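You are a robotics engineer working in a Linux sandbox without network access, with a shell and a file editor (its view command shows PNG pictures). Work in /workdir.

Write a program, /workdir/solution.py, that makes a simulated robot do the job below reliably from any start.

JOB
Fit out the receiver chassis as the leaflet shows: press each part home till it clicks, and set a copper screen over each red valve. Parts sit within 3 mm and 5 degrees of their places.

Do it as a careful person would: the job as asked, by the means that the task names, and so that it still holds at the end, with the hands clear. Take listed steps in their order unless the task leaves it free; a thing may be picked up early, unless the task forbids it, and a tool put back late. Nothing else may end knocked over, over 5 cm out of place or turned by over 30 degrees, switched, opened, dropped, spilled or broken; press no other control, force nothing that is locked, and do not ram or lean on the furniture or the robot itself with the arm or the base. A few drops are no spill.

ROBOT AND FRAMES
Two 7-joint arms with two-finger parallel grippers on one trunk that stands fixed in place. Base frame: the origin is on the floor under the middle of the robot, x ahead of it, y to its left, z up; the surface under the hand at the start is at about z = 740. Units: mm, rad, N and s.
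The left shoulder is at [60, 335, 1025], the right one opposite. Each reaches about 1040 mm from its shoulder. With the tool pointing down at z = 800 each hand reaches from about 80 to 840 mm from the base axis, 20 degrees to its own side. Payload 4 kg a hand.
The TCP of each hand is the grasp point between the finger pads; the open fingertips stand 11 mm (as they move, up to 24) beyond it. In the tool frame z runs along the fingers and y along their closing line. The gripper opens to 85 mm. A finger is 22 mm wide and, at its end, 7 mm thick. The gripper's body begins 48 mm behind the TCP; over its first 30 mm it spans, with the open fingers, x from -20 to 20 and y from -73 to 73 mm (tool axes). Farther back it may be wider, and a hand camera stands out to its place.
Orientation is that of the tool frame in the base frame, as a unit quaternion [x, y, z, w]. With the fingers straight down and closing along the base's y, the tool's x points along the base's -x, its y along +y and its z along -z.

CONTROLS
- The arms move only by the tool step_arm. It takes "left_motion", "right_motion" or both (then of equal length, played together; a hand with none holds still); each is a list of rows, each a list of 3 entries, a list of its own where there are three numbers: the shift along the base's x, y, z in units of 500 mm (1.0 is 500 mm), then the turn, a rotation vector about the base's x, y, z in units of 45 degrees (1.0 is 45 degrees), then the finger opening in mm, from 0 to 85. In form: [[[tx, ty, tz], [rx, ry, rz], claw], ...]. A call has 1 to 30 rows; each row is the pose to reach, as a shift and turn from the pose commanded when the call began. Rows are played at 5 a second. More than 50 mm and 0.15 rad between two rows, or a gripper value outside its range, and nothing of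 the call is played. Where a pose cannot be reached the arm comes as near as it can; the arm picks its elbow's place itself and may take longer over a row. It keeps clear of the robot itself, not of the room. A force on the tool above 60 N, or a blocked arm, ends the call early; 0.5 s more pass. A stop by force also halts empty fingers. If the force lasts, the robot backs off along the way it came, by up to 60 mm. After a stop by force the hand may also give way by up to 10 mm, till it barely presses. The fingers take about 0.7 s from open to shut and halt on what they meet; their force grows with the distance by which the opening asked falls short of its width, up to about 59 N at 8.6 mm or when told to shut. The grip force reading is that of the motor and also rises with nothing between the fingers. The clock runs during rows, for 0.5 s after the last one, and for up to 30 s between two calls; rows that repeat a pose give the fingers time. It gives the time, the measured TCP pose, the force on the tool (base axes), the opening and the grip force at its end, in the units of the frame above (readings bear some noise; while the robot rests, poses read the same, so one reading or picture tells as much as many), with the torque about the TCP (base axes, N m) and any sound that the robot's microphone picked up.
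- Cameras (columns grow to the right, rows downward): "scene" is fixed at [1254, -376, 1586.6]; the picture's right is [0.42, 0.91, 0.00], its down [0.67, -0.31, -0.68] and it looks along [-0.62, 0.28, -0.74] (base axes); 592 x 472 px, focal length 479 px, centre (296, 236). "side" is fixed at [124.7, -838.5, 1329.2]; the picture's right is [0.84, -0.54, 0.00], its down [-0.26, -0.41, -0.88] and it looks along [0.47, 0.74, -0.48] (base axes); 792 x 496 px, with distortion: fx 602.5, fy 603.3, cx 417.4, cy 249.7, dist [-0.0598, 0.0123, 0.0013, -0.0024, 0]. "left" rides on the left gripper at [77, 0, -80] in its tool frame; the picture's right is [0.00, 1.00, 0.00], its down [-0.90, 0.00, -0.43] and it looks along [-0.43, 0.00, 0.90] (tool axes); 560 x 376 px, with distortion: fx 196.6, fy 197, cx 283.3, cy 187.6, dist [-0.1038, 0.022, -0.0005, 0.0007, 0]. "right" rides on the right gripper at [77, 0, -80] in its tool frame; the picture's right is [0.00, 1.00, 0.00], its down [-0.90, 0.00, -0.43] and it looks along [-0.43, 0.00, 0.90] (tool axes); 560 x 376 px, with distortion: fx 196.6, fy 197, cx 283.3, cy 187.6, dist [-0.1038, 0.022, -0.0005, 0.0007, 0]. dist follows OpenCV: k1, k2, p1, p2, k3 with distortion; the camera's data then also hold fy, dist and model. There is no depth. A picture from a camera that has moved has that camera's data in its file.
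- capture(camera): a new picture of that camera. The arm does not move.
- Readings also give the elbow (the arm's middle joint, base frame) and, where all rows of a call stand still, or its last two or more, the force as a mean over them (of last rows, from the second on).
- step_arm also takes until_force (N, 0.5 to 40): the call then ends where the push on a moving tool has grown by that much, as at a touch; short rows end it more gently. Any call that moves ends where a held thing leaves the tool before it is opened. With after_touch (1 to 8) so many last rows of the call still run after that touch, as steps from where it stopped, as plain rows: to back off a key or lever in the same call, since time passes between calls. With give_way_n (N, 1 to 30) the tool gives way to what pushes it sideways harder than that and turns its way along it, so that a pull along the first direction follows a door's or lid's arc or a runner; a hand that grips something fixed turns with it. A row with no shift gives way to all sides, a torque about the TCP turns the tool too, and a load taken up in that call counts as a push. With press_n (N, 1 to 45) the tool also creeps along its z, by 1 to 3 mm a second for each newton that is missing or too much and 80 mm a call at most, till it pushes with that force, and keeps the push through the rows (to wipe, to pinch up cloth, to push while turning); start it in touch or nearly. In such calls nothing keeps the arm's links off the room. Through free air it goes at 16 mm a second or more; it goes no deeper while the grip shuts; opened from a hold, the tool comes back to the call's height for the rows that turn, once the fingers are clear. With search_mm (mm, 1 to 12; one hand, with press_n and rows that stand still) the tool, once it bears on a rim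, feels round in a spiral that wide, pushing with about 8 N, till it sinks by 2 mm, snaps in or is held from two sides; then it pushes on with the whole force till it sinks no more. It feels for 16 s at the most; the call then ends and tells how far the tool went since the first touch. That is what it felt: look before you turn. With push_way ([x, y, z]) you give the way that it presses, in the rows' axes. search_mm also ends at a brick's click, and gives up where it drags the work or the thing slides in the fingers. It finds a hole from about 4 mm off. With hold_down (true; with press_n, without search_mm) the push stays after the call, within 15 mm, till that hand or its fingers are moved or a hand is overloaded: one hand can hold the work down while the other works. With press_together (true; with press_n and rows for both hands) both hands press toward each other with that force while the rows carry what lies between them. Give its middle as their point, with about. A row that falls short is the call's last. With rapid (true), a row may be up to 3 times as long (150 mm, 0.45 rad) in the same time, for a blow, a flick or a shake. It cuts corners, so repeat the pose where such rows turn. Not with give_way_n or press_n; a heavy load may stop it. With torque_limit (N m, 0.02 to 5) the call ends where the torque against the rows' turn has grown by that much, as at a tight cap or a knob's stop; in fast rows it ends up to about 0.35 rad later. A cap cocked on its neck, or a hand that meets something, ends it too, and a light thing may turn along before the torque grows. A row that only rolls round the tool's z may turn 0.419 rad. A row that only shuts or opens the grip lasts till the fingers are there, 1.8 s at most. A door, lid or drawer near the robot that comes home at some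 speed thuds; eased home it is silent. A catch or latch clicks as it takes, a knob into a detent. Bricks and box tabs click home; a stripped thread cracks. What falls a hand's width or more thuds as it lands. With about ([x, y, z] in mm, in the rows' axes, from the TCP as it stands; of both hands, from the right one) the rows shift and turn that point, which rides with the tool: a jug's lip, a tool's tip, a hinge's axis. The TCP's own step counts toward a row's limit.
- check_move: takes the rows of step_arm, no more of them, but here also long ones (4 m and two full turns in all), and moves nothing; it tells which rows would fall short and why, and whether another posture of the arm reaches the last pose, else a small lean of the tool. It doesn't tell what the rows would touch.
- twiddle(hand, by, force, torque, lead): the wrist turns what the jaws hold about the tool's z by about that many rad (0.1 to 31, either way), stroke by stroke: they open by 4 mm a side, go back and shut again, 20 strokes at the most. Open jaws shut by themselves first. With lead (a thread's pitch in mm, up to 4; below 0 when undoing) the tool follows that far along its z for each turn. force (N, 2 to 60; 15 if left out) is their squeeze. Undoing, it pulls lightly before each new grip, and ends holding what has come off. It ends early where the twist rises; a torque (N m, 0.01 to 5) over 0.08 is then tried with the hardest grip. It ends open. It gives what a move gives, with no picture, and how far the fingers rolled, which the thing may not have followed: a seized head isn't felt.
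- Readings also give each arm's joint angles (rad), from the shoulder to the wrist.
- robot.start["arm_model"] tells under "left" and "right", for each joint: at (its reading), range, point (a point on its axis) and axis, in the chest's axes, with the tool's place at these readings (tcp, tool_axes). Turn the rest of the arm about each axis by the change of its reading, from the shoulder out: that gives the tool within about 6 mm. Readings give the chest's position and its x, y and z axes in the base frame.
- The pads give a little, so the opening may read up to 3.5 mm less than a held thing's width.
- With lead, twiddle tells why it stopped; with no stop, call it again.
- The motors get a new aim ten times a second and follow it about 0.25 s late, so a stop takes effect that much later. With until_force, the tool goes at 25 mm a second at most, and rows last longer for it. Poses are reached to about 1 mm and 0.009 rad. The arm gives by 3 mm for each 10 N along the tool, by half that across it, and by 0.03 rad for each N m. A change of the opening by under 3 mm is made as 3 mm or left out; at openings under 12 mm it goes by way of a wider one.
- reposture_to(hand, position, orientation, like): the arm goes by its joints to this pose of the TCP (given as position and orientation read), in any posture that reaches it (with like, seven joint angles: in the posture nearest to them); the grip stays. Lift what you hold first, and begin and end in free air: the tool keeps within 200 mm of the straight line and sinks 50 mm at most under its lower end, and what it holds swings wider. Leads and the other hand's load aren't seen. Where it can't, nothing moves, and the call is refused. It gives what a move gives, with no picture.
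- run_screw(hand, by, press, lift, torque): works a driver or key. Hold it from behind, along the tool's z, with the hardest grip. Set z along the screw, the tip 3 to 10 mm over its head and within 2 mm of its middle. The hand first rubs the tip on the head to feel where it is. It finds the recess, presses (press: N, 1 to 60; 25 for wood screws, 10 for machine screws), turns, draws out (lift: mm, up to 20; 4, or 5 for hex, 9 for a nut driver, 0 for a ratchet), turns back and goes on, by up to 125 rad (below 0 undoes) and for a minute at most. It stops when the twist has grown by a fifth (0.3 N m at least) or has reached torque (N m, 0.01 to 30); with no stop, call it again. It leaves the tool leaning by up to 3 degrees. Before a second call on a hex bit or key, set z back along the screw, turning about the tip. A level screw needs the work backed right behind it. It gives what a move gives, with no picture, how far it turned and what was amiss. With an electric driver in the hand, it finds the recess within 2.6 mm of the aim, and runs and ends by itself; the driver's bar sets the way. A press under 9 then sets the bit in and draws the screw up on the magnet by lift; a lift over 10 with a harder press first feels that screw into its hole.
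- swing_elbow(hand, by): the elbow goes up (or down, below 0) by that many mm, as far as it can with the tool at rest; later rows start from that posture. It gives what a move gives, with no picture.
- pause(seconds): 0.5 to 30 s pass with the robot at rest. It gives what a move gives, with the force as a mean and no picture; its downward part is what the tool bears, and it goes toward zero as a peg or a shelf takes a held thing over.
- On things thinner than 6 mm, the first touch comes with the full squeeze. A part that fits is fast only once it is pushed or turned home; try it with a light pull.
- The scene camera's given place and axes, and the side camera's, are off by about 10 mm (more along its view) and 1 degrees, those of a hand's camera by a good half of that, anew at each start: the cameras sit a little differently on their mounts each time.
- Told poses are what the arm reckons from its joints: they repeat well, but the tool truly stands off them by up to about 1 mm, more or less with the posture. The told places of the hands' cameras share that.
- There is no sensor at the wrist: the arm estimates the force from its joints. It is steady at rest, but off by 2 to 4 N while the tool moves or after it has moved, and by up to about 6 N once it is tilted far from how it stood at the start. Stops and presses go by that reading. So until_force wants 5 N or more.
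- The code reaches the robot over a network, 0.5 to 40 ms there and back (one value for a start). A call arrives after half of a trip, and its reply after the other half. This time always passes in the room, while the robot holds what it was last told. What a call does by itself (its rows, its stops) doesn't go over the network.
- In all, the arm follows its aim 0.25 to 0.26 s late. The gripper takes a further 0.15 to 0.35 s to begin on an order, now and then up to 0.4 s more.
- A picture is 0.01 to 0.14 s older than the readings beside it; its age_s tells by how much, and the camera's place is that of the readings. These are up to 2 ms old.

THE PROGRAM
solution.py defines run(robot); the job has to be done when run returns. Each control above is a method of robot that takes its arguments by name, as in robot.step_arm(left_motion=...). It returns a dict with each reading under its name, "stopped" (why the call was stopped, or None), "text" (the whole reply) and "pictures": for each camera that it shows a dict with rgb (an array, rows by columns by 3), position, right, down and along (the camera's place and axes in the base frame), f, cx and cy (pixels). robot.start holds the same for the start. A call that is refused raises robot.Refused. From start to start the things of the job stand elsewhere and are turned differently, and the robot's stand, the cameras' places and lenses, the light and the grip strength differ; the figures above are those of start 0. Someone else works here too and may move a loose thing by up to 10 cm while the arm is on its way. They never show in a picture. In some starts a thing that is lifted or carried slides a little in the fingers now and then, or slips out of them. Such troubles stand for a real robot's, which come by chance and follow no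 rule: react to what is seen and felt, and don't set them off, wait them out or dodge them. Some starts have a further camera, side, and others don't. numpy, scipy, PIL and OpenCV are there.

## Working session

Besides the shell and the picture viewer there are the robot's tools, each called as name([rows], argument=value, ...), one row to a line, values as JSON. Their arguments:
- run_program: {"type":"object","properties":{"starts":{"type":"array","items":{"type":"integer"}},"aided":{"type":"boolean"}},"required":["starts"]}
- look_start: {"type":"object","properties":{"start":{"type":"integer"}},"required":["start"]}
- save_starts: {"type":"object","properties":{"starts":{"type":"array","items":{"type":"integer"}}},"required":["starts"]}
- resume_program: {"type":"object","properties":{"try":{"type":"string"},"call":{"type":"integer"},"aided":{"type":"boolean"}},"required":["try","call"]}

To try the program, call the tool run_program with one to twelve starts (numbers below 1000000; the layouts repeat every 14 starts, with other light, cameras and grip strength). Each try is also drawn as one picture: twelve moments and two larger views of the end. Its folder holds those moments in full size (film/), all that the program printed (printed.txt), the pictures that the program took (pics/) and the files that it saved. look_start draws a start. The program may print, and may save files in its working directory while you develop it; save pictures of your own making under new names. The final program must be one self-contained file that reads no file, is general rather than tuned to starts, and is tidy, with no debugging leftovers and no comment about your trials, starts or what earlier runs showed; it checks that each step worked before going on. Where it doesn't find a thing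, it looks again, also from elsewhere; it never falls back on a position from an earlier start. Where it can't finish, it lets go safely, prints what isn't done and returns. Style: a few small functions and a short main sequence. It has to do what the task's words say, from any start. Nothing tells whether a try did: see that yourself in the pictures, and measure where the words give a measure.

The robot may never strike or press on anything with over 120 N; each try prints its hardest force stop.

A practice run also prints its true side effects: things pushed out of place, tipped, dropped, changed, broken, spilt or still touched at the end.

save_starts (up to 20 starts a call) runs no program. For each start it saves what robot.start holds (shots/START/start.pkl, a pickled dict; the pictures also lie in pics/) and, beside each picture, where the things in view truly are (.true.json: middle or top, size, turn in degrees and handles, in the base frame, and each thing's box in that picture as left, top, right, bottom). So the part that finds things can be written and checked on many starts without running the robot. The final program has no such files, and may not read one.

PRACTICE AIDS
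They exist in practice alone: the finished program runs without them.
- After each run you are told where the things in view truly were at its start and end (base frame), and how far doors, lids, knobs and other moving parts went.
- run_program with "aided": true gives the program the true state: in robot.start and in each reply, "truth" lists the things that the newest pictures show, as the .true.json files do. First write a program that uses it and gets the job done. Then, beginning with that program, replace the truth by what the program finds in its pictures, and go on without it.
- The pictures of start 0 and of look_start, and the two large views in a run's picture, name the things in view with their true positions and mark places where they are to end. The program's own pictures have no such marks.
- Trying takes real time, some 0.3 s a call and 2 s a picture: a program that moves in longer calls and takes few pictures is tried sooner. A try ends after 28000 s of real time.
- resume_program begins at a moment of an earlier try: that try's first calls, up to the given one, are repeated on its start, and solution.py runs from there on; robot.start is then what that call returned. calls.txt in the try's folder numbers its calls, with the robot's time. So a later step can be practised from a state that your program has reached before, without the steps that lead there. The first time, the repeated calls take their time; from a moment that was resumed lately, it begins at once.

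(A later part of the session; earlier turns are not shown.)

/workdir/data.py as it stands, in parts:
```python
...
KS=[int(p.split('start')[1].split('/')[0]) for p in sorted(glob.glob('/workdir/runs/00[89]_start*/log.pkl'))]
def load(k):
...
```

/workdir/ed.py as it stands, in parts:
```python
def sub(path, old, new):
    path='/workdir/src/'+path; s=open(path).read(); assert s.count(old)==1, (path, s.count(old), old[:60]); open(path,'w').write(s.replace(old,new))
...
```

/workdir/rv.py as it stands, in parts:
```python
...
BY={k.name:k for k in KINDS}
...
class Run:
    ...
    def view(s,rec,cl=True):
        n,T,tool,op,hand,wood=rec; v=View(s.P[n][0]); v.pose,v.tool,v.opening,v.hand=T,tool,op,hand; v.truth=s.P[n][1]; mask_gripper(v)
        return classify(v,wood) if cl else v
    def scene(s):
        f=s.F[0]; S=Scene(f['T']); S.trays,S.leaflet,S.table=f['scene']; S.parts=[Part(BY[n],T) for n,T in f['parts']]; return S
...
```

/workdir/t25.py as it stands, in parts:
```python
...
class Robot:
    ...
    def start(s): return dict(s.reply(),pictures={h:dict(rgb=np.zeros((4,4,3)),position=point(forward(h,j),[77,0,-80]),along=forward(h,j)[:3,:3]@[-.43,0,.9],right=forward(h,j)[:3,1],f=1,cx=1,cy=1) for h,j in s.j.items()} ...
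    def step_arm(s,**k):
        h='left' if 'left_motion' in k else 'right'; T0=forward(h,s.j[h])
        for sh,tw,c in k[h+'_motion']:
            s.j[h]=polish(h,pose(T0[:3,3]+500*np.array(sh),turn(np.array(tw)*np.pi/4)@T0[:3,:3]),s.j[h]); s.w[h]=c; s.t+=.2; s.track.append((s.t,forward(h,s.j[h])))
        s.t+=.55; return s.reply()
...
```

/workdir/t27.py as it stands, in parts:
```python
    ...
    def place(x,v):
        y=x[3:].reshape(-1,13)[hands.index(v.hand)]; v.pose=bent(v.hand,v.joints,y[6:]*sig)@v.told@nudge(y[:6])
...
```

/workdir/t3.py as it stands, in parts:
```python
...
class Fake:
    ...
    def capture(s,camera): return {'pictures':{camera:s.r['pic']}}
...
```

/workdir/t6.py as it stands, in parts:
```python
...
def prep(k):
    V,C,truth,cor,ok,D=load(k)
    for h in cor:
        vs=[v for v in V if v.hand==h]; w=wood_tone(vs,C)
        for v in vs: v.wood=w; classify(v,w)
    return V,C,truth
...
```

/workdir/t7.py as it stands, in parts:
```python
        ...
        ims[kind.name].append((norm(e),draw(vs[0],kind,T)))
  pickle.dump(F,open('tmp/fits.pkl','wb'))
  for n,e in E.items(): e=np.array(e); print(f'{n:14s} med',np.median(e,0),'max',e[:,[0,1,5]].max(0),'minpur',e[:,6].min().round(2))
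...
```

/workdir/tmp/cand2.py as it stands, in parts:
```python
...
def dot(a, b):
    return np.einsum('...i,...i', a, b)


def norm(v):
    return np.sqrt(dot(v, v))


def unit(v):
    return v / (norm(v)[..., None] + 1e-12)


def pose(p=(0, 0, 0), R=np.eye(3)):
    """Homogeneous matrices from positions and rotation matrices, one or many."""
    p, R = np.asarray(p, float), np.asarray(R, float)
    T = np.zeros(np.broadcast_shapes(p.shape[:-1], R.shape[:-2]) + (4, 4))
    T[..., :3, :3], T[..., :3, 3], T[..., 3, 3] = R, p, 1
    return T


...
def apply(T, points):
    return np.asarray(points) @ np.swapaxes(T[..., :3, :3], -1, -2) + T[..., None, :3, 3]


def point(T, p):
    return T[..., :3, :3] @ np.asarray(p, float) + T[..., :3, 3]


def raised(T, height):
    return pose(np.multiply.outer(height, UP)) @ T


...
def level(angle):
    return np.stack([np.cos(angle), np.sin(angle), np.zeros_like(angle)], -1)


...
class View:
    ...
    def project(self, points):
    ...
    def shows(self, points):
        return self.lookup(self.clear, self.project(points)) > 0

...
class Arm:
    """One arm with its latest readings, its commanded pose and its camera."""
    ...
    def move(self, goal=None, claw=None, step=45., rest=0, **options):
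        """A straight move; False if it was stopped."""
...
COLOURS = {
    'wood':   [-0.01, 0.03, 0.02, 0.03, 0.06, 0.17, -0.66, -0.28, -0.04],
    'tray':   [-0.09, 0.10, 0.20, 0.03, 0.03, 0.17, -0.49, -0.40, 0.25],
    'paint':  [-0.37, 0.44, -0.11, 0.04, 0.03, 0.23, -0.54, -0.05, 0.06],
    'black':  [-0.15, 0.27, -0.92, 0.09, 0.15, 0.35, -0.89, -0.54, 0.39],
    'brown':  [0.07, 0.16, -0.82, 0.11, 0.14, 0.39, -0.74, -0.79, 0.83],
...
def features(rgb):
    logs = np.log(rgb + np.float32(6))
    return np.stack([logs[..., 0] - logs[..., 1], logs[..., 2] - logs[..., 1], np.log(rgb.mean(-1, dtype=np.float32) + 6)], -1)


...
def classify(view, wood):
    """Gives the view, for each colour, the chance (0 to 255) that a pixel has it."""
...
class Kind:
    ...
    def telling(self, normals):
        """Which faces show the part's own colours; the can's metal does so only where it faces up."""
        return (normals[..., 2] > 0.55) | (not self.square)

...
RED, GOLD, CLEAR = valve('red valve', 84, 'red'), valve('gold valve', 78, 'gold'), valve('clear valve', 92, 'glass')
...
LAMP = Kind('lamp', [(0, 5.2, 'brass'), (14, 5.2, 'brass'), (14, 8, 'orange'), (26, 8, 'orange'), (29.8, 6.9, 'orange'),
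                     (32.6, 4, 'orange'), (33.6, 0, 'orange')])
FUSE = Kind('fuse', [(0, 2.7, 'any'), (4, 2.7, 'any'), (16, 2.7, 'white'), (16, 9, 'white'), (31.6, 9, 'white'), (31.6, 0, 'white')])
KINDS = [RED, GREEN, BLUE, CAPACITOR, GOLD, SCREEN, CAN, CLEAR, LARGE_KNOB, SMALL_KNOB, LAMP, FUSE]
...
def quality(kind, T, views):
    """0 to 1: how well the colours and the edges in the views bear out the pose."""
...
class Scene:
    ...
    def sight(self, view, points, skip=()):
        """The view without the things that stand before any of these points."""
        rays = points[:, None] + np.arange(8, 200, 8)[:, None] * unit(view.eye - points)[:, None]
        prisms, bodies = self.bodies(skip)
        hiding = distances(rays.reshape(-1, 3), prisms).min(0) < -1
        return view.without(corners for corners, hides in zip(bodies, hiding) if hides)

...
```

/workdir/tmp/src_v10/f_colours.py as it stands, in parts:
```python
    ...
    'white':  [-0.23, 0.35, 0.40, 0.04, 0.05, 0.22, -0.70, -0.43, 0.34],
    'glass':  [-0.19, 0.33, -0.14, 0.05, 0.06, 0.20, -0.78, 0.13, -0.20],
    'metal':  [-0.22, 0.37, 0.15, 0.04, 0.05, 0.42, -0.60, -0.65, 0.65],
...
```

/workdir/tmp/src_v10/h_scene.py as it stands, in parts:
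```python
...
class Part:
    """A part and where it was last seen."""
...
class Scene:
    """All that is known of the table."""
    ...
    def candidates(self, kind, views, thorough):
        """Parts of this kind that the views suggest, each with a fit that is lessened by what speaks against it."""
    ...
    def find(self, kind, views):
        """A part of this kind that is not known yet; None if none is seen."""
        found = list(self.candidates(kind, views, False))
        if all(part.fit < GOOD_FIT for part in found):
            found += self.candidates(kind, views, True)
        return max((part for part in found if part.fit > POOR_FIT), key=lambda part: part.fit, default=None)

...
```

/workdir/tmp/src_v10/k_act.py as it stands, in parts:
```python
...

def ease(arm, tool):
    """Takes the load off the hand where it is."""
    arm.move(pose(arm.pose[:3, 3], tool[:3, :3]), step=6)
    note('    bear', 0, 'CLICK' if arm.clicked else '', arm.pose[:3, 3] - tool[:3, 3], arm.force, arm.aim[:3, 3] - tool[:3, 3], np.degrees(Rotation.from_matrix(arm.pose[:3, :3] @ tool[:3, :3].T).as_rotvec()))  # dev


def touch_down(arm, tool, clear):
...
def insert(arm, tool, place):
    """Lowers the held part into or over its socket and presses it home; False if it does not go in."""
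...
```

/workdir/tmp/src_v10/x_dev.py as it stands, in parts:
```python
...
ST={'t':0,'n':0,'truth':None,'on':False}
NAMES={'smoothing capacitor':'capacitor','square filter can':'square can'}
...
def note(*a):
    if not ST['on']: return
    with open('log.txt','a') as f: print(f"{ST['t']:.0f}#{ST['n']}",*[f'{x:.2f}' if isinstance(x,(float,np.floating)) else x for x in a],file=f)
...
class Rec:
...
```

```bash
cd /workdir && export OMP_NUM_THREADS=1 OPENBLAS_NUM_THREADS=1 && cat > t56.py <<'E'
from rv import *
import os,collections
from x_dev import NAMES
out=[]
for d in sorted(glob.glob('runs/*/pics.pkl')):
    name=d.split('/')[1]
    if not os.path.exists(f'runs/{name}/fits.pkl') or name[:3] in('013','014','015','016','017'): continue
    try: R=Run(name); S=R.scene()
    except Exception as e: continue
    for f in R.F:
        if f['kind'] and f['tag'] in('close','again','seat'):
            try: vs=[R.view(r,False) for r in f['views']]
            except Exception: continue
            if not vs: continue
            kind=BY[f['kind']]; m=point(f['T'],kind.middle)
            tr=[t for t in vs[-1].truth or [] if NAMES.get(t['name'],t['name'])==kind.name]
            if kind not in(LAMP,FUSE) and (not tr or min(norm(t['centre']-m) for t in tr)>4): continue
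            crops=[]
            for v,r in zip(vs,f['views']):
                v.wood=r[5]; v=S.sight(v,apply(f['T'],kind.hull),S.parts)
                p=v.project(apply(f['T'],kind.hull)); lo=np.clip(p.min(0)-25,0,v.size-8).astype(int); hi=np.clip(p.max(0)+25,lo+8,v.size).astype(int)
                v.rgb=v.rgb[lo[1]:hi[1],lo[0]:hi[0]].copy(); v.clear=v.clear[lo[1]:hi[1],lo[0]:hi[0]].copy(); v.centre=v.centre-lo; v.size=hi-lo; v.truth=None
                crops.append(v)
            out.append((name,f['tag'],f['t'],kind.name,f['T'],crops))
pickle.dump(out,open('tmp/crops.pkl','wb')); print(len(out))
E
cat > t57.py <<'E'
from rv import *
import collections
np.set_printoptions(precision=2)
D=pickle.load(open('tmp/crops.pkl','rb'))
def table(names=None):
    Q=collections.defaultdict(list)
    for name,tag,t,k,T,vs in D:
        if names and k not in names: continue
        for v in vs: classify(v,v.wood)
        Q[k,tag].append(quality(BY[k],T,vs))
    for k in sorted({k for k,_ in Q}):
        print(f'{k:14s}',*[f"{tag} n{len(Q[k,tag])} {np.sort(Q[k,tag])[:3]} med {np.median(Q[k,tag]):.2f} |" for tag in('again','close','seat') if Q[k,tag]])
def feats():
    X=collections.defaultdict(list)
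    for name,tag,t,k,T,vs in D:
        kind=BY[k]
        for v in vs:
            c=apply(T,kind.centres[kind.sample]); n=unit(kind.areas[kind.sample])@T[:3,:3].T
            ok=(dot(n,unit(v.eye-c))>0.45)&v.shows(c)&kind.telling(n); p=v.project(c[ok]).round().astype(int)
            x=features(cv2.GaussianBlur(np.float32(v.rgb),(0,0),.6))[p[:,1],p[:,0]]-v.wood
            for col in set(kind.colours[kind.sample][ok]): X[list(COLOURS)[col]].append(x[kind.colours[kind.sample][ok]==col])
    for c,l in X.items():
        x=np.vstack(l); med=np.median(x,0); sd=1.48*np.median(np.abs(x-med),0); g=x[(np.abs(x-med)<3*sd).all(1)]; C=np.corrcoef(g.T)
        print(f'{c:7s}',len(x),med,sd,C[[0,0,1],[1,2,2]],'model',np.array(COLOURS[c]))
if __name__=='__main__': feats(); table()
E
timeout 280 python t56.py && timeout 280 python t57.py
```

```text
332
brass   1516 [ 0.04 -0.43 -0.44] [0.1  0.25 0.34] [-0.75 -0.7   0.57] model [ 0.01 -0.42 -0.24  0.08  0.18  0.34 -0.8  -0.66  0.55]
brown   660 [ 0.08  0.19 -0.98] [0.1  0.12 0.33] [-0.75 -0.83  0.64] model [ 0.07  0.16 -0.82  0.11  0.14  0.39 -0.74 -0.79  0.83]
black   2470 [-0.18  0.32 -0.94] [0.1  0.15 0.36] [-0.77 -0.22  0.  ] model [-0.15  0.27 -0.92  0.09  0.15  0.35 -0.89 -0.54  0.39]
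white   1825 [-0.26  0.37  0.42] [0.05 0.05 0.24] [-0.91 -0.45  0.28] model [-0.23  0.35  0.4   0.04  0.05  0.22 -0.7  -0.43  0.34]
orange  1944 [ 0.32 -0.65 -0.2 ] [0.08 0.38 0.27] [-0.7  -0.57  0.12] model [ 0.35 -0.67 -0.12  0.06  0.32  0.19 -0.81 -0.69  0.5 ]
metal   4282 [-0.23  0.36  0.21] [0.03 0.03 0.35] [-0.53 -0.7   0.35] model [-0.22  0.37  0.15  0.04  0.05  0.42 -0.6  -0.65  0.65]
red     931 [ 0.77  0.37 -0.38] [0.17 0.1  0.34] [-0.35 -0.2   0.51] model [ 0.81  0.29 -0.48  0.15  0.12  0.28 -0.25 -0.39  0.71]
copper  648 [ 0.5  -0.11 -0.96] [0.28 0.26 0.76] [ 0.1  -0.46  0.31] model [ 0.46 -0.39 -0.65  0.13  0.2   0.34 -0.6  -0.65  0.21]
yellow  2069 [-0.07 -0.73  0.01] [0.05 0.21 0.26] [-0.51 -0.47  0.1 ] model [-0.06 -0.65  0.06  0.04  0.22  0.22 -0.69 -0.52  0.32]
glass   3001 [-0.24  0.38  0.05] [0.05 0.06 0.23] [-0.79 -0.14  0.02] model [-0.19  0.33 -0.14  0.05  0.06  0.2  -0.78  0.13 -0.2 ]
blue    751 [-0.63  0.95 -0.43] [0.08 0.07 0.19] [-0.87 -0.06  0.09] model [-0.62  0.92 -0.32  0.06  0.05  0.23 -0.72  0.02 -0.02]
gold    684 [-0.01 -0.62 -0.17] [0.06 0.15 0.26] [-0.75 -0.5   0.29] model [ 0.01 -0.64 -0.13  0.06  0.13  0.26 -0.83 -0.69  0.54]
green   695 [-0.87 -0.06 -0.56] [0.1  0.08 0.25] [ 0.26 -0.01  0.56] model [-0.88 -0.08 -0.47  0.08  0.09  0.24  0.22 -0.03  0.66]
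blue coil      again n1 [0.91] med 0.91 | close n6 [0.77 0.79 0.85] med 0.85 | seat n5 [0.69 0.71 0.73] med 0.73 |
capacitor      again n5 [0.81 0.84 0.87] med 0.87 | close n15 [0.65 0.65 0.69] med 0.84 | seat n11 [0.44 0.58 0.6 ] med 0.66 |
clear valve    again n10 [0.59 0.63 0.65] med 0.75 | close n23 [0.38 0.43 0.43] med 0.67 | seat n24 [0.29 0.3  0.37] med 0.47 |
copper screen  again n1 [0.75] med 0.75 | close n10 [0.63 0.71 0.75] med 0.81 | seat n10 [0.31 0.32 0.35] med 0.37 |
fuse           again n5 [0.77 0.83 0.84] med 0.84 | close n11 [0.42 0.43 0.48] med 0.78 | seat n6 [0.42 0.47 0.54] med 0.59 |
gold valve     again n1 [0.78] med 0.78 | close n4 [0.81 0.83 0.85] med 0.84 | seat n9 [0.56 0.62 0.63] med 0.67 |
green coil     again n3 [0.77 0.79 0.88] med 0.79 | close n7 [0.74 0.75 0.77] med 0.80 | seat n4 [0.49 0.55 0.68] med 0.62 |
lamp           again n11 [0.69 0.7  0.7 ] med 0.75 | close n18 [0.41 0.41 0.43] med 0.74 | seat n7 [0.01 0.36 0.37] med 0.45 |
large knob     again n1 [0.97] med 0.97 | close n6 [0.85 0.85 0.89] med 0.89 | seat n6 [0.78 0.79 0.8 ] med 0.82 |
red valve      again n1 [0.95] med 0.95 | close n11 [0.75 0.79 0.81] med 0.87 | seat n11 [0.68 0.75 0.77] med 0.81 |
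small knob     close n9 [0.83 0.84 0.85] med 0.87 | seat n9 [0.67 0.71 0.73] med 0.81 |
square can     again n13 [0.57 0.6  0.64] med 0.72 | close n34 [0.4  0.55 0.64] med 0.77 | seat n24 [0.72 0.74 0.74] med 0.82 |
```

```bash
cd /workdir && export OMP_NUM_THREADS=1 OPENBLAS_NUM_THREADS=1 && cat > t58.py <<'E'
from t57 import *
for name,tag,t,k,T,vs in D:
    if k in('lamp','square can','fuse'):
        for v in vs: classify(v,v.wood)
        q=quality(BY[k],T,vs)
        if q<.45: print(name,tag,t,k,q)
for g in ([-0.21,0.35,-0.03,0.055,0.06,0.25,-0.78,0.,-0.1],[-0.215,0.35,0.02,0.055,0.06,0.27,-0.78,-0.05,-0.1],[-0.22,0.36,0.0,0.05,0.06,0.23,-0.78,-0.05,-0.1]):
    COLOURS['glass']=g; print(g); table({'clear valve','fuse','square can'})
E
timeout 500 python t58.py
```

```text
011_start112 seat 439.5 lamp 0.37031961145019965
012_start118 seat 213.0 lamp 0.008625776789943643
012_start118 close 223.9 square can 0.3960682697478081
025_start201 close 131.8 fuse 0.41500572537729635
025_start201 close 231.9 fuse 0.4326312193854778
025_start203 close 138.5 lamp 0.41206531194373064
025_start203 close 172.0 lamp 0.43344333968296606
025_start203 close 203.8 lamp 0.41264648621129363
025_start203 close 291.6 lamp 0.43000090409941893
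025_start203 seat 426.0 lamp 0.3623905471532799
028_start216 seat 283.3 fuse 0.4191730014442783
028_start216 seat 374.9 lamp 0.4454319405591626
[-0.21, 0.35, -0.03, 0.055, 0.06, 0.25, -0.78, 0.0, -0.1]
clear valve    again n10 [0.59 0.67 0.73] med 0.79 | close n23 [0.55 0.55 0.57] med 0.67 | seat n24 [0.38 0.4  0.43] med 0.53 |
fuse           again n5 [0.77 0.83 0.83] med 0.83 | close n11 [0.39 0.43 0.47] med 0.79 | seat n6 [0.41 0.47 0.54] med 0.58 |
square can     again n13 [0.57 0.59 0.64] med 0.71 | close n34 [0.39 0.59 0.64] med 0.76 | seat n24 [0.71 0.74 0.75] med 0.84 |
[-0.215, 0.35, 0.02, 0.055, 0.06, 0.27, -0.78, -0.05, -0.1]
clear valve    again n10 [0.59 0.67 0.76] med 0.79 | close n23 [0.58 0.58 0.6 ] med 0.68 | seat n24 [0.4  0.43 0.43] med 0.55 |
fuse           again n5 [0.76 0.83 0.83] med 0.83 | close n11 [0.39 0.42 0.47] med 0.79 | seat n6 [0.41 0.46 0.53] med 0.58 |
square can     again n13 [0.56 0.58 0.63] med 0.70 | close n34 [0.38 0.6  0.63] med 0.76 | seat n24 [0.71 0.73 0.75] med 0.84 |
[-0.22, 0.36, 0.0, 0.05, 0.06, 0.23, -0.78, -0.05, -0.1]
clear valve    again n10 [0.59 0.67 0.74] med 0.80 | close n23 [0.57 0.58 0.58] med 0.66 | seat n24 [0.41 0.42 0.45] med 0.55 |
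fuse           again n5 [0.77 0.83 0.83] med 0.83 | close n11 [0.38 0.43 0.47] med 0.79 | seat n6 [0.41 0.46 0.54] med 0.58 |
square can     again n13 [0.57 0.58 0.63] med 0.71 | close n34 [0.38 0.6  0.64] med 0.76 | seat n24 [0.71 0.74 0.74] med 0.84 |
```

```bash
cd /workdir && export OMP_NUM_THREADS=1 OPENBLAS_NUM_THREADS=1 && cat t6.py | head -30; cat > t59.py <<'E'
from t7 import *
from h_scene import *
import f_colours
np.set_printoptions(precision=2)
OLD=list(COLOURS['glass']); NEW=[-0.21,0.35,0.01,0.055,0.06,0.27,-0.78,-0.05,-0.1]
A={a[0]:a for a in pickle.load(open('tmp/fits.pkl','rb'))}
def one(k):
    V,C,truth=prep(k); _,R,_,(c,tr,lf,tb)=A[k]; msg=f'{k}'
    for g in (OLD,NEW):
        COLOURS['glass']=g
        for v in V: classify(v,v.wood)
        S=Scene(c); S.trays,S.leaflet,S.table=tr,lf,tb
        S.parts=[Part(BY[r[0]],r[1]) for r in R if KINDS.index(BY[r[0]])<KINDS.index(CLEAR)]; o=[]
        for i in range(2):
            p=S.find(CLEAR,V)
            if p: S.parts.append(p); o+=[p.fit,min(norm(t['centre']-p.middle) for t in truth if t['name']=='clear valve')]
        false=[max([p.fit for p in S.candidates(CLEAR,V,th)],default=0) for th in (False,True)]
        msg+=f'  | {np.array(o)} false {np.array(false)}'
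    print(msg,flush=True)
if __name__=='__main__':
    from multiprocessing import Pool
    with Pool(2) as P: P.map(one,KS,1)
E
timeout 570 python t59.py
```

```text
from data import *
from f_colours import *
PAL=np.array([(120,90,60),(190,170,120),(80,130,150),(0,0,0),(90,30,30),(255,0,0),(0,200,0),(0,0,255),(255,255,0),(190,150,0),(220,90,60),(255,140,0),(255,255,255),(160,160,200),(255,0,255)],np.uint8)
def prep(k):
    V,C,truth,cor,ok,D=load(k)
    for h in cor:
        vs=[v for v in V if v.hand==h]; w=wood_tone(vs,C)
        for v in vs: v.wood=w; classify(v,w)
    return V,C,truth
if __name__=='__main__':
  ims=[]
  for k in (100,103,106,109):
    t=time.time(); V,C,truth=prep(k); print(time.time()-t,V[0].wood,V[-1].wood,[wood_tone([v],C)[2].round(2) for v in V])
    for i in(4,7,13): ims+=[np.vstack([V[i].rgb.astype(np.uint8),PAL[V[i].chances.argmax(0)]])]
  sheet(ims,'tmp/a.png',6,scale=0.6)
101  | [0.73 0.89 0.63 0.78] false [0.09 0.18]  | [0.74 0.85 0.66 0.83] false [0.16 0.21]
100  | [0.75 1.24 0.65 1.14] false [0.25 0.16]  | [0.72 1.28 0.62 1.23] false [0.24 0.21]
103  | [0.76 0.68 0.78 1.48] false [0.25 0.17]  | [0.74 0.73 0.77 1.47] false [0.18 0.16]
102  | [0.69 1.23 0.51 1.56] false [0.26 0.09]  | [0.66 1.35 0.57 1.47] false [0.22 0.17]
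104  | [0.73 1.8  0.73 1.09] false [0.3  0.25]  | [0.72 1.81 0.71 1.17] false [0.21 0.22]
105  | [0.8  1.06 0.75 1.24] false [0.28 0.24]  | [0.76 1.04 0.77 1.28] false [0.21 0.33]
106  | [0.7  2.44 0.74 1.15] false [0.28 0.15]  | [0.67 2.44 0.71 1.21] false [0.28 0.18]
107  | [0.62 0.64] false [0.52 0.47]  | [0.67 0.61 0.62 0.65] false [0.22 0.21]
108  | [0.82 1.71 0.64 0.9 ] false [0.2  0.22]  | [0.8  1.75 0.63 0.78] false [0.22 0.25]
109  | [0.68 0.91 0.65 2.31] false [0.22 0.12]  | [0.64 1.13 0.62 2.48] false [0.24 0.16]
110  | [0.73 0.64 0.69 0.8 ] false [0.24 0.24]  | [0.67 0.88 0.69 0.66] false [0.18 0.22]
111  | [0.68 1.43 0.62 0.84] false [0.37 0.23]  | [0.76 1.39 0.66 0.92] false [0.19 0.22]
```

```bash
cd /workdir && export OMP_NUM_THREADS=1 OPENBLAS_NUM_THREADS=1 && python - <<'E'
from ed import *
sub('f_colours.py',"[-0.19, 0.33, -0.14, 0.05, 0.06, 0.20, -0.78, 0.13, -0.20]","[-0.21, 0.35, 0.01, 0.055, 0.06, 0.27, -0.78, -0.05, -0.10]")
E
sed -n 334,350p runs/028_start215/calls.txt; echo; sed -n 155,292p runs/027_start214/calls.txt | awk '{printf "%s:%.1f%s ", $1, $2-p, substr($4,1,1); p=$2}'; echo
```

```text
334 606.1 s step_arm
335 607.0 s step_arm
336 624.5 s step_arm
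337 625.5 s step_arm
338 626.4 s step_arm
339 627.3 s step_arm
340 628.2 s step_arm
341 630.5 s step_arm
342 631.8 s step_arm
343 633.1 s step_arm
344 635.1 s step_arm
345 636.1 s reposture_to
346 637.5 s step_arm
347 638.2 s step_arm
348 640.7 s reposture_to
349 640.7 s capture
350 642.4 s reposture_to

155:265.6r 156:1.9r 157:1.8r 158:0.9s 159:2.3s 160:0.9s 161:0.9s 162:0.7s 163:0.9s 164:0.7s 165:1.0s 166:0.9s 167:0.9s 168:1.3s 169:1.9s 170:1.3s 171:1.3s 172:0.0c 173:3.6r 174:2.3r 175:2.3r 176:2.3r 177:1.3s 178:3.3r 179:3.3r 180:0.1c 181:2.9s 182:0.0c 183:1.0s 184:3.2s 185:2.1s 186:1.3s 187:1.9s 188:2.2r 189:8.7r 190:1.4s 191:2.2s 192:0.7s 193:1.7s 194:1.3s 195:1.3s 196:2.4r 197:2.2r 198:0.0c 199:1.8r 200:1.8r 201:0.0c 202:1.7r 203:0.0c 204:9.2s 205:2.3r 206:0.0c 207:1.9s 208:0.0c 209:1.5s 210:1.1s 211:1.8r 212:0.0c 213:1.9r 214:1.7r 215:0.1c 216:1.4r 217:0.1c 218:10.4r 219:3.0r 220:0.7s 221:2.3r 222:2.4r 223:2.5r 224:2.1r 225:0.0c 226:1.9s 227:0.0c 228:0.9s 229:3.1s 230:1.9s 231:1.3s 232:1.7r 233:2.1r 234:2.1r 235:2.3r 236:2.3r 237:3.5r 238:3.9r 239:1.1s 240:2.0s 241:0.9s 242:0.9s 243:0.9s 244:0.7s 245:0.9s 246:1.0s 247:0.9s 248:0.9s 249:0.9s 250:0.9s 251:1.2s 252:2.2s 253:1.0s 254:2.6s 255:1.3s 256:2.7r 257:2.7r 258:2.5s 259:2.6s 260:0.9s 261:0.9s 262:0.9s 263:1.1s 264:1.4s 265:1.3s 266:0.0c 267:2.5r 268:0.0c 269:3.9r 270:0.0c 271:3.3r 272:0.0c 273:4.6r 274:4.4r 275:0.0c 276:4.2r 277:3.0r 278:0.9s 279:0.9r 280:2.6r 281:2.7r 282:2.5r 283:2.6r 284:0.9r 285:0.0c 286:2.9s 287:0.0c 288:0.9s 289:2.9s 290:1.9s 291:1.3s 292:2.1r 
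```

```bash
cd /workdir && cat > solution.py <<'E'
import numpy as np, cv2
def show(tag,r):
    print(tag,r['time_s'],np.round(r['right_position'],1),np.round(r['right_orientation'],3),r['right_wrist_force'],r['right_grip_width'],r['right_finger_force'],r.get('heard'),r['stopped'])
    print('   ',[(t['centre'],t['tilt']) for t in r.get('truth') or [] if 'can' in t['name']])
def run(robot):
    show('start',robot.start); print(robot.start['text'][:900])
    show('pic',robot.capture(camera='right')); robot.capture(camera='scene')
    for k in range(3):
        show('up',robot.step_arm(right_motion=[[[0,0,s*5/500],[0,0,0],41.] for s in (1,2,3,4)]))
        show('pic',robot.capture(camera='right'))
E
```

```text
(no output)
```

resume_program(try="028_start215", call=341, aided=true)

```text
start 215: the program crashed; ended at 631 s after 1 calls; force stops 0; side effects: none; picture: runs/029_start215/film.png
truly, at the start (base frame, mm): copper screen middle [439.0, 304.0, 777.0], turned 176.0 degrees; copper screen middle [511.0, -167.0, 785.0], turned -1.0 degrees; green coil middle [848.0, 272.0, 755.0], turned -164.0 degrees; blue coil middle [460.0, 74.0, 755.0], turned 75.0 degrees; red valve middle [768.0, 357.0, 763.0], turned 96.0 degrees; red valve middle [627.0, 300.0, 790.0], turned -90.0 degrees; gold valve middle [581.0, -212.0, 764.0], turned 37.0 degrees; clear valve middle [737.0, 418.0, 763.0], turned -169.0 degrees; clear valve middle [479.0, -106.0, 755.0], turned 147.0 degrees; square filter can middle [627.0, 375.0, 782.0], turned -90.0 degrees; square filter can middle [627.0, -275.0, 782.0], turned -90.0 degrees; smoothing capacitor middle [846.0, -144.0, 755.0], turned 53.0 degrees; smoothing capacitor middle [517.0, -294.0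, 763.0], turned -79.0 degrees; large knob middle [480.0, 218.0, 751.0], turned -34.0 degrees; small knob middle [565.0, 455.0, 759.0], turned 28.0 degrees; small knob middle [497.0, -424.0, 751.0], turned 24.0 degrees
truly, at the end (base frame, mm): copper screen middle [439.0, 304.0, 777.0], turned 176.0 degrees; copper screen middle [511.0, -167.0, 785.0], turned -1.0 degrees; green coil middle [848.0, 272.0, 755.0], turned -164.0 degrees; blue coil middle [460.0, 74.0, 755.0], turned 75.0 degrees; red valve middle [764.0, 357.0, 764.0], turned -177.0 degrees; red valve middle [627.0, 300.0, 790.0], turned -90.0 degrees; gold valve middle [581.0, -212.0, 764.0], turned 37.0 degrees; clear valve middle [738.0, 416.0, 764.0], turned -86.0 degrees; clear valve middle [479.0, -106.0, 755.0], turned 147.0 degrees; square filter can middle [627.0, 375.0, 782.0], turned -90.0 degrees; square filter can middle [642.0, 80.0, 818.0], turned 0.0 degrees; smoothing capacitor middle [707.0, 20.0, 815.0], turned -84.0 degrees; smoothing capacitor middle [707.0, -40.0, 815.0], turned -85.0 degrees; large knob middle [575.0, 128.0, 798.0], turned -33.0 degrees; small knob middle [575.0, 4.0, 798.0], turned -49.0 degrees; small knob middle [575.0, 60.0, 798.0], turned 68.0 degrees
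start 630.5 [638.9  79.7 827.5] [ 0.991 -0.002  0.132  0.   ] [0.6, -0.5, 1.2] 40.8 0.1 None None
    [([627.0, 375.0, 782.0], 0), ([642.0, 80.0, 818.0], 0)]
time_s: 630.5
left_position: [299.8, 480.0, 1039.9]
left_orientation: [0.981, -0.016, 0.163, -0.099]
left_wrist_force: [1.4, -0.2, 0.5]
left_mean force: [1.4, -0.23, 0.43]
left_wrist_torque: [0.03, 0.1, 0.16]
left_grip_width: 26.5
left_finger_force: 0.1
left_joint angles: [-1.899, 0.808, -2.349, 2.187, 0.894, 1.431, -0.613]
left_elbow: [-52.0, 610.0, 1318.9]
right_position: [638.9, 79.7, 827.5]
right_orientation: [0.991, -0.002, 0.132, 0.0]
right_wrist_force: [0.6, -0.5, 1.2]
right_mean force: [0.46, -0.43, 1.25]
right_wrist_torque: [0.12, 0.23, 0.25]
right_grip_width: 40.8
right_finger_force: 0.1
right_joint angles: [0.508, 1.059, -0.473, 0.953, 0.677, 1.063, -1.019]
right_elbow: [382.0, -157.9, 1233.2]
right joints allow a turn about the tool's z of: [2.618, -4.189]
chest position: [-0.1, 0.0, 1024.8]
chest axes: [[1.0, 0.0, 0.0], [0.0, 1.0, 0.0], [0.0, 0.0, 1.0]]
Traceback (most recent call last):
  File "solution.py", line 7, in run
    show('pic',robot.capture(camera='right')); robot.capture(camera='scene')
    ~~~~^^^^^^^^^^^^^^^^^^^^^^^^^^^^^^^^^^^^^
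  File "solution.py", line 3, in show
    print(tag,r['time_s'],np.round(r['right_position'],1),np.round(r['right_orientation'],3),r['right_wrist_force'],r['right_grip_width'],r['right_finger_force'],r.get('heard'),r['stopped'])
              ~^^^^^^^^^^
KeyError: 'time_s'
```

```bash
cd /workdir && cat > solution.py <<'E'
import numpy as np, cv2
def show(tag,r):
    if 'time_s' in r: print(tag,r['time_s'],np.round(r['right_position'],1),r['right_wrist_force'],r['right_grip_width'],r['right_finger_force'],r.get('heard'),r['stopped'])
    else: print('   ',[(t['centre'],t['tilt']) for t in r.get('truth') or [] if 'can' in t['name']])
def run(robot):
    show('pic',robot.capture(camera='right'))
    for k in range(6):
        show('up',robot.step_arm(right_motion=[[[0,0,s*3/500],[0,0,0],41.] for s in (1,2,3,4)]))
        show('pic',robot.capture(camera='right'))
E
```

```text
(no output)
```

resume_program(try="028_start215", call=341, aided=true)

```text
start 215: the program ran to its end; ended at 639 s after 13 calls; force stops 0; side effects: none; picture: runs/030_start215/film.png
truly, at the start (base frame, mm): copper screen middle [439.0, 304.0, 777.0], turned 176.0 degrees; copper screen middle [511.0, -167.0, 785.0], turned -1.0 degrees; green coil middle [848.0, 272.0, 755.0], turned -164.0 degrees; blue coil middle [460.0, 74.0, 755.0], turned 75.0 degrees; red valve middle [768.0, 357.0, 763.0], turned 96.0 degrees; red valve middle [627.0, 300.0, 790.0], turned -90.0 degrees; gold valve middle [581.0, -212.0, 764.0], turned 37.0 degrees; clear valve middle [737.0, 418.0, 763.0], turned -169.0 degrees; clear valve middle [479.0, -106.0, 755.0], turned 147.0 degrees; square filter can middle [627.0, 375.0, 782.0], turned -90.0 degrees; square filter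 can middle [627.0, -275.0, 782.0], turned -90.0 degrees; smoothing capacitor middle [846.0, -144.0, 755.0], turned 53.0 degrees; smoothing capacitor middle [517.0, -294.0, 763.0], turned -79.0 degrees; large knob middle [480.0, 218.0, 751.0], turned -34.0 degrees; small knob middle [565.0, 455.0, 759.0], turned 28.0 degrees; small knob middle [497.0, -424.0, 751.0], turned 24.0 degrees
truly, at the end (base frame, mm): copper screen middle [439.0, 304.0, 777.0], turned 176.0 degrees; copper screen middle [511.0, -167.0, 785.0], turned -1.0 degrees; green coil middle [848.0, 272.0, 755.0], turned -164.0 degrees; blue coil middle [460.0, 74.0, 755.0], turned 75.0 degrees; red valve middle [764.0, 357.0, 764.0], turned -177.0 degrees; red valve middle [627.0, 300.0, 790.0], turned -90.0 degrees; gold valve middle [581.0, -212.0, 764.0], turned 37.0 degrees; clear valve middle [738.0, 416.0, 764.0], turned -86.0 degrees; clear valve middle [479.0, -106.0, 755.0], turned 147.0 degrees; square filter can middle [627.0, 375.0, 782.0], turned -90.0 degrees; square filter can middle [642.0, 80.0, 819.0], turned 0.0 degrees; smoothing capacitor middle [707.0, 20.0, 815.0], turned -84.0 degrees; smoothing capacitor middle [707.0, -40.0, 815.0], turned -85.0 degrees; large knob middle [575.0, 128.0, 798.0], turned -33.0 degrees; small knob middle [575.0, 4.0, 798.0], turned -49.0 degrees; small knob middle [575.0, 60.0, 798.0], turned 68.0 degrees
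    [([627.0, 375.0, 782.0], 0), ([642.0, 80.0, 818.0], 0)]
up 631.9 [637.3  75.5 829.5] [0.5, 3.6, -1.8] 40.8 1.0 None None
    [([627.0, 375.0, 782.0], 0), ([642.0, 80.0, 818.0], 0)]
up 633.2 [637.4  74.3 842.1] [0.2, 0.6, -0.7] 40.8 0.1 pop None
    [([627.0, 375.0, 782.0], 0), ([643.0, 79.0, 820.0], 3)]
up 634.5 [637.6  74.6 854.2] [0.2, 1.1, -2.7] 40.8 0.0 None None
    [([627.0, 375.0, 782.0], 0), ([643.0, 79.0, 820.0], 1)]
up 636.6 [637.7  74.8 865.6] [0.4, 1.2, -1.0] 40.8 0.0 None None
    [([627.0, 375.0, 782.0], 0), ([642.0, 79.0, 820.0], 1)]
up 638.0 [637.4  74.2 877.3] [0.1, 0.9, -1.1] 40.8 0.1 None None
    [([627.0, 375.0, 782.0], 0), ([642.0, 80.0, 819.0], 0)]
up 639.3 [636.9  74.2 889.3] [-0.3, 0.5, -0.5] 40.8 0.1 None None
    [([627.0, 375.0, 782.0], 0), ([642.0, 80.0, 819.0], 0)]
```

```bash
cd /workdir && cat > solution.py <<'E'
def run(robot):
    print('\n'.join(l for l in robot.start['text'].split('\n') if not any(w in l for w in ('joint','elbow','chest','torque'))))
    print(robot.start['stopped'],robot.start.get('heard'))
    robot.capture(camera='left'); robot.capture(camera='scene')
E
```

```text
(no output)
```

resume_program(try="027_start214", call=252, aided=true)

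```text
start 214: the program ran to its end; ended at 434 s after 2 calls; force stops 1, the hardest at 60 N; side effects: rd lamp is still touched; picture: runs/031_start214/film.png
truly, at the start (base frame, mm): copper screen middle [727.0, 353.0, 785.0], turned 43.0 degrees; copper screen middle [870.0, -144.0, 761.0], turned 132.0 degrees; green coil middle [589.0, 352.0, 763.0], turned 146.0 degrees; blue coil middle [796.0, 342.0, 763.0], turned -173.0 degrees; red valve middle [654.0, 528.0, 758.0], turned 42.0 degrees; red valve middle [667.0, 316.0, 790.0], turned -80.0 degrees; gold valve middle [494.0, -232.0, 755.0], turned -75.0 degrees; clear valve middle [875.0, 397.0, 755.0], turned -102.0 degrees; clear valve middle [581.0, -437.0, 755.0], turned -177.0 degrees; square filter can middle [655.0, 390.0, 782.0], turned -80.0 degrees; square filter can middle [701.0, -283.0, 782.0], turned -88.0 degrees; smoothing capacitor middle [502.0, 0.0, 755.0], turned 137.0 degrees; smoothing capacitor middle [717.0, -410.0, 759.0], turned -26.0 degrees; large knob middle [530.0, 104.0, 751.0], turned 178.0 degrees; small knob middle [763.0, 516.0, 759.0], turned -100.0 degrees; small knob middle [538.0, -102.0, 751.0], turned -142.0 degrees
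truly, at the end (base frame, mm): copper screen middle [727.0, 353.0, 785.0], turned 43.0 degrees; copper screen middle [870.0, -144.0, 761.0], turned 132.0 degrees; green coil middle [589.0, 352.0, 763.0], turned 146.0 degrees; blue coil middle [796.0, 342.0, 763.0], turned -173.0 degrees; red valve middle [654.0, 528.0, 758.0], turned 42.0 degrees; red valve middle [667.0, 316.0, 790.0], turned -80.0 degrees; gold valve middle [494.0, -232.0, 755.0], turned -75.0 degrees; clear valve middle [875.0, 397.0, 755.0], turned -102.0 degrees; clear valve middle [581.0, -437.0, 755.0], turned -177.0 degrees; square filter can middle [655.0, 390.0, 782.0], turned -80.0 degrees; square filter can middle [701.0, -283.0, 782.0], turned -88.0 degrees; smoothing capacitor middle [502.0, 0.0, 755.0], turned 137.0 degrees; smoothing capacitor middle [717.0, -410.0, 759.0], turned -26.0 degrees; large knob middle [626.0, 128.0, 798.0], turned 176.0 degrees; small knob middle [627.0, 4.0, 798.0], turned -174.0 degrees; small knob middle [626.0, 60.0, 798.0], turned -113.0 degrees
time_s: 434.3
left_position: [595.4, -58.7, 805.7]
left_orientation: [0.852, 0.109, 0.509, -0.063]
left_wrist_force: [-3.5, -3.6, 2.6]
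left_mean force: [-3.51, -3.49, 2.88]
left_grip_width: 0.0
left_finger_force: 31.6
right_position: [299.6, -480.1, 1040.0]
right_orientation: [0.981, 0.016, 0.166, 0.098]
right_wrist_force: [-0.6, 0.2, 2.6]
right_mean force: [-0.53, 0.25, 2.64]
right_grip_width: 25.0
right_finger_force: 0.1
stops so far: 1, the hardest at 60 N
None None
```

```bash
cd /workdir && cat > solution.py <<'E'
import sys; sys.path.insert(0,'/workdir/src')
from k_act import *
np.set_printoptions(suppress=True,precision=1)
def run(robot):
    arm=Arm(robot,'right'); arm.move(claw=0,rest=4)
    top=pose([600,-620,800],arm.pose[:3,:3]); arm.move(raised(top,200)); arm.move(top,step=20,until_force=8)
    for sync in (0,1,0,1):
        arm.move(raised(arm.aim,-60),step=4,until_force=6); tool=arm.pose
        ran=arm.move(rest=4,press_n=12,search_mm=5,push_way=[0,0,-1]); print('search',ran,arm.stopped,arm.pose[:3,3]-tool[:3,3],arm.force)
        if ran and sync: arm.move(raised(arm.aim,-12),step=2.5,until_force=4); print('sync',arm.stopped,arm.pose[:3,3]-tool[:3,3],arm.force)
        arm.move(raised(tool,25),step=5,rest=2); print('sync',sync,'miss',arm.pose[:3,3]-arm.aim[:3,3]); arm.aim=arm.pose
    arm.move(raised(arm.aim,100))
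E
```

```text
(no output)
```

run_program(starts=[216], aided=true)

```text
start 216: the program ran to its end; ended at 104 s after 18 calls; force stops 0; side effects: none; picture: runs/032_start216/film.png
truly, at the start (base frame, mm): copper screen middle [468.0, 300.0, 785.0], turned -100.0 degrees; copper screen middle [466.0, -54.0, 777.0], turned -16.0 degrees; green coil middle [571.0, 448.0, 763.0], turned -165.0 degrees; blue coil middle [425.0, 461.0, 755.0], turned 133.0 degrees; red valve middle [533.0, 547.0, 755.0], turned -65.0 degrees; red valve middle [612.0, 291.0, 790.0], turned -92.0 degrees; gold valve middle [713.0, -178.0, 764.0], turned 113.0 degrees; clear valve middle [822.0, 308.0, 756.0], turned 118.0 degrees; clear valve middle [420.0, -197.0, 755.0], turned -121.0 degrees; square filter can middle [615.0, 365.0, 782.0], turned -92.0 degrees; square filter can middle [628.0, -271.0, 782.0], turned -87.0 degrees; smoothing capacitor middle [483.0, -336.0, 763.0], turned -146.0 degrees; smoothing capacitor middle [611.0, -213.0, 763.0], turned -43.0 degrees; large knob middle [817.0, 467.0, 751.0], turned -104.0 degrees; small knob middle [484.0, 17.0, 751.0], turned 79.0 degrees; small knob middle [595.0, -454.0, 751.0], turned -24.0 degrees
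truly, at the end (base frame, mm): copper screen middle [468.0, 300.0, 785.0], turned -100.0 degrees; copper screen middle [466.0, -54.0, 777.0], turned -16.0 degrees; green coil middle [571.0, 448.0, 763.0], turned -165.0 degrees; blue coil middle [425.0, 461.0, 755.0], turned 133.0 degrees; red valve middle [533.0, 547.0, 755.0], turned -65.0 degrees; red valve middle [612.0, 291.0, 790.0], turned -92.0 degrees; gold valve middle [713.0, -178.0, 764.0], turned 113.0 degrees; clear valve middle [822.0, 308.0, 756.0], turned 118.0 degrees; clear valve middle [420.0, -197.0, 755.0], turned -121.0 degrees; square filter can middle [615.0, 365.0, 782.0], turned -92.0 degrees; square filter can middle [628.0, -271.0, 782.0], turned -87.0 degrees; smoothing capacitor middle [483.0, -336.0, 763.0], turned -146.0 degrees; smoothing capacitor middle [611.0, -213.0, 763.0], turned -43.0 degrees; large knob middle [817.0, 467.0, 751.0], turned -104.0 degrees; small knob middle [484.0, 17.0, 751.0], turned 79.0 degrees; small knob middle [595.0, -454.0, 751.0], turned -24.0 degrees
search True None [ 6.  -0.5  0.1] [-1.1  7.   7.5]
sync 0 miss [-1.8 -3.3 -4.6]
search True None [1.9 3.8 0. ] [-4.4 -1.2  7.7]
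sync stopped in row 3 (right hand): the force on the tool changed by as much as was asked; the commanded pose now lies on the row's line, as far along as the tool got [1.9 3.8 0.1] [0.  1.9 0.5]
sync 1 miss [ 0.4 -0.4 -0.6]
search True None [-1.1  1.2  0.3] [-4.2 -3.3  8. ]
sync 0 miss [ 0.5  4.  -6.1]
search True None [ 6.  -0.2 -0.1] [-0.1  5.4  8.3]
sync stopped in row 3 (right hand): the force on the tool changed by as much as was asked; the commanded pose now lies on the row's line, as far along as the tool got [ 6.  -0.3  0. ] [-1.   0.7  1.3]
sync 1 miss [-0.1 -0.5 -0.4]
```

```bash
cd /workdir && export OMP_NUM_THREADS=1 OPENBLAS_NUM_THREADS=1 && python - <<'E'
from ed import *
sub('k_act.py',"""    ease(arm, tool)
    found = not arm.move(rest=4, press_n=12, search_mm=5, push_way=[0, 0, -1]) and 'it sank' in arm.stopped
""","""    ease(arm, tool)
    rim = arm.pose[2, 3]
    if arm.move(rest=4, press_n=12, search_mm=5, push_way=[0, 0, -1]):
        arm.move(raised(arm.aim, -12), step=2.5, until_force=4)  # it takes a stop to make the commanded pose the measured one
    found = 'it sank' in str(arm.stopped) or arm.pose[2, 3] < rim - 2.5
""")
E
sed -n '/^def feel_for_socket/,/^def reach_over/p' src/k_act.py; cat > solution.py <<'E'
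import os
os.environ['OMP_NUM_THREADS']=os.environ['OPENBLAS_NUM_THREADS']='1'
import sys; sys.path.insert(0,'/workdir/src')
import k_act, x_dev, traceback, cv2, numpy as np
cv2.setNumThreads(1)
def run(robot):
    k=int(os.getcwd().split('start')[1])
    x_dev.ST['only']={215:{7,8,16,17},207:{5,6,11,13,15}}[k]
    insert=k_act.insert; seen=[]
    def off(arm,tool,place):
        if place not in seen and place.kind is not k_act.CLEAR:
            seen.append(place); d=(2.5,4.5,3.5,7,3)[len(seen)%5]*k_act.level(np.array(len(seen)*2.1)); x_dev.note('  TEST OFFSET',d); tool=k_act.pose(d)@tool
        return insert(arm,tool,place)
    k_act.insert=off
    try: k_act.run(x_dev.Rec(robot))
    except Exception: x_dev.note(traceback.format_exc()); print('crashed')
E
```

```text
def feel_for_socket(arm, tool):
    """Feels round on the rim; gives the tool pose over the socket, or None with the hand back on the rim."""
    ease(arm, tool)
    rim = arm.pose[2, 3]
    if arm.move(rest=4, press_n=12, search_mm=5, push_way=[0, 0, -1]):
        arm.move(raised(arm.aim, -12), step=2.5, until_force=4)  # it takes a stop to make the commanded pose the measured one
    found = 'it sank' in str(arm.stopped) or arm.pose[2, 3] < rim - 2.5
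    note('  search', 'CLICK' if arm.clicked else '', arm.pose[:3, 3] - tool[:3, 3], arm.force, arm.stopped[:160] if arm.stopped else None)  # dev
    if found or arm.clicked:
        return pose(np.r_[arm.pose[:2, 3], tool[2, 3]], tool[:3, :3])
    height = arm.pose[2, 3] - tool[2, 3]
    arm.move(raised(tool, height + 2), step=3)
    return None


def insert(arm, tool, place):
    """Lowers the held part into or over its socket and presses it home; False if it does not go in."""
    entry, screen, arm.clicked = place.rim - place.seat, place.kind is SCREEN, False
    tare = touch_down(arm, tool, (RED.length if screen else entry) + 10)
    touched = arm.pose[2, 3] - tool[2, 3]
    if not arm.loaded or touched > entry + 20:
        return False
    height = bear(arm, tool, 12, tare)
    inside = height < max(entry - 3, touched - 2.5)
    for attempt in range(2):
        if not (inside or arm.clicked):
            found = feel_for_socket(arm, tool)
            tool, inside = tool if found is None else found, found is not None
        if not arm.loaded:
            return False
        height = bear(arm, tool, 8 if screen else 42, tare)
        if arm.clicked or height < 3 or attempt:
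            break
        inside = False
    ease(arm, tool)
    return arm.clicked or inside or height < 3


def reach_over(arm, scene, part, grasps, opening, cost):
```

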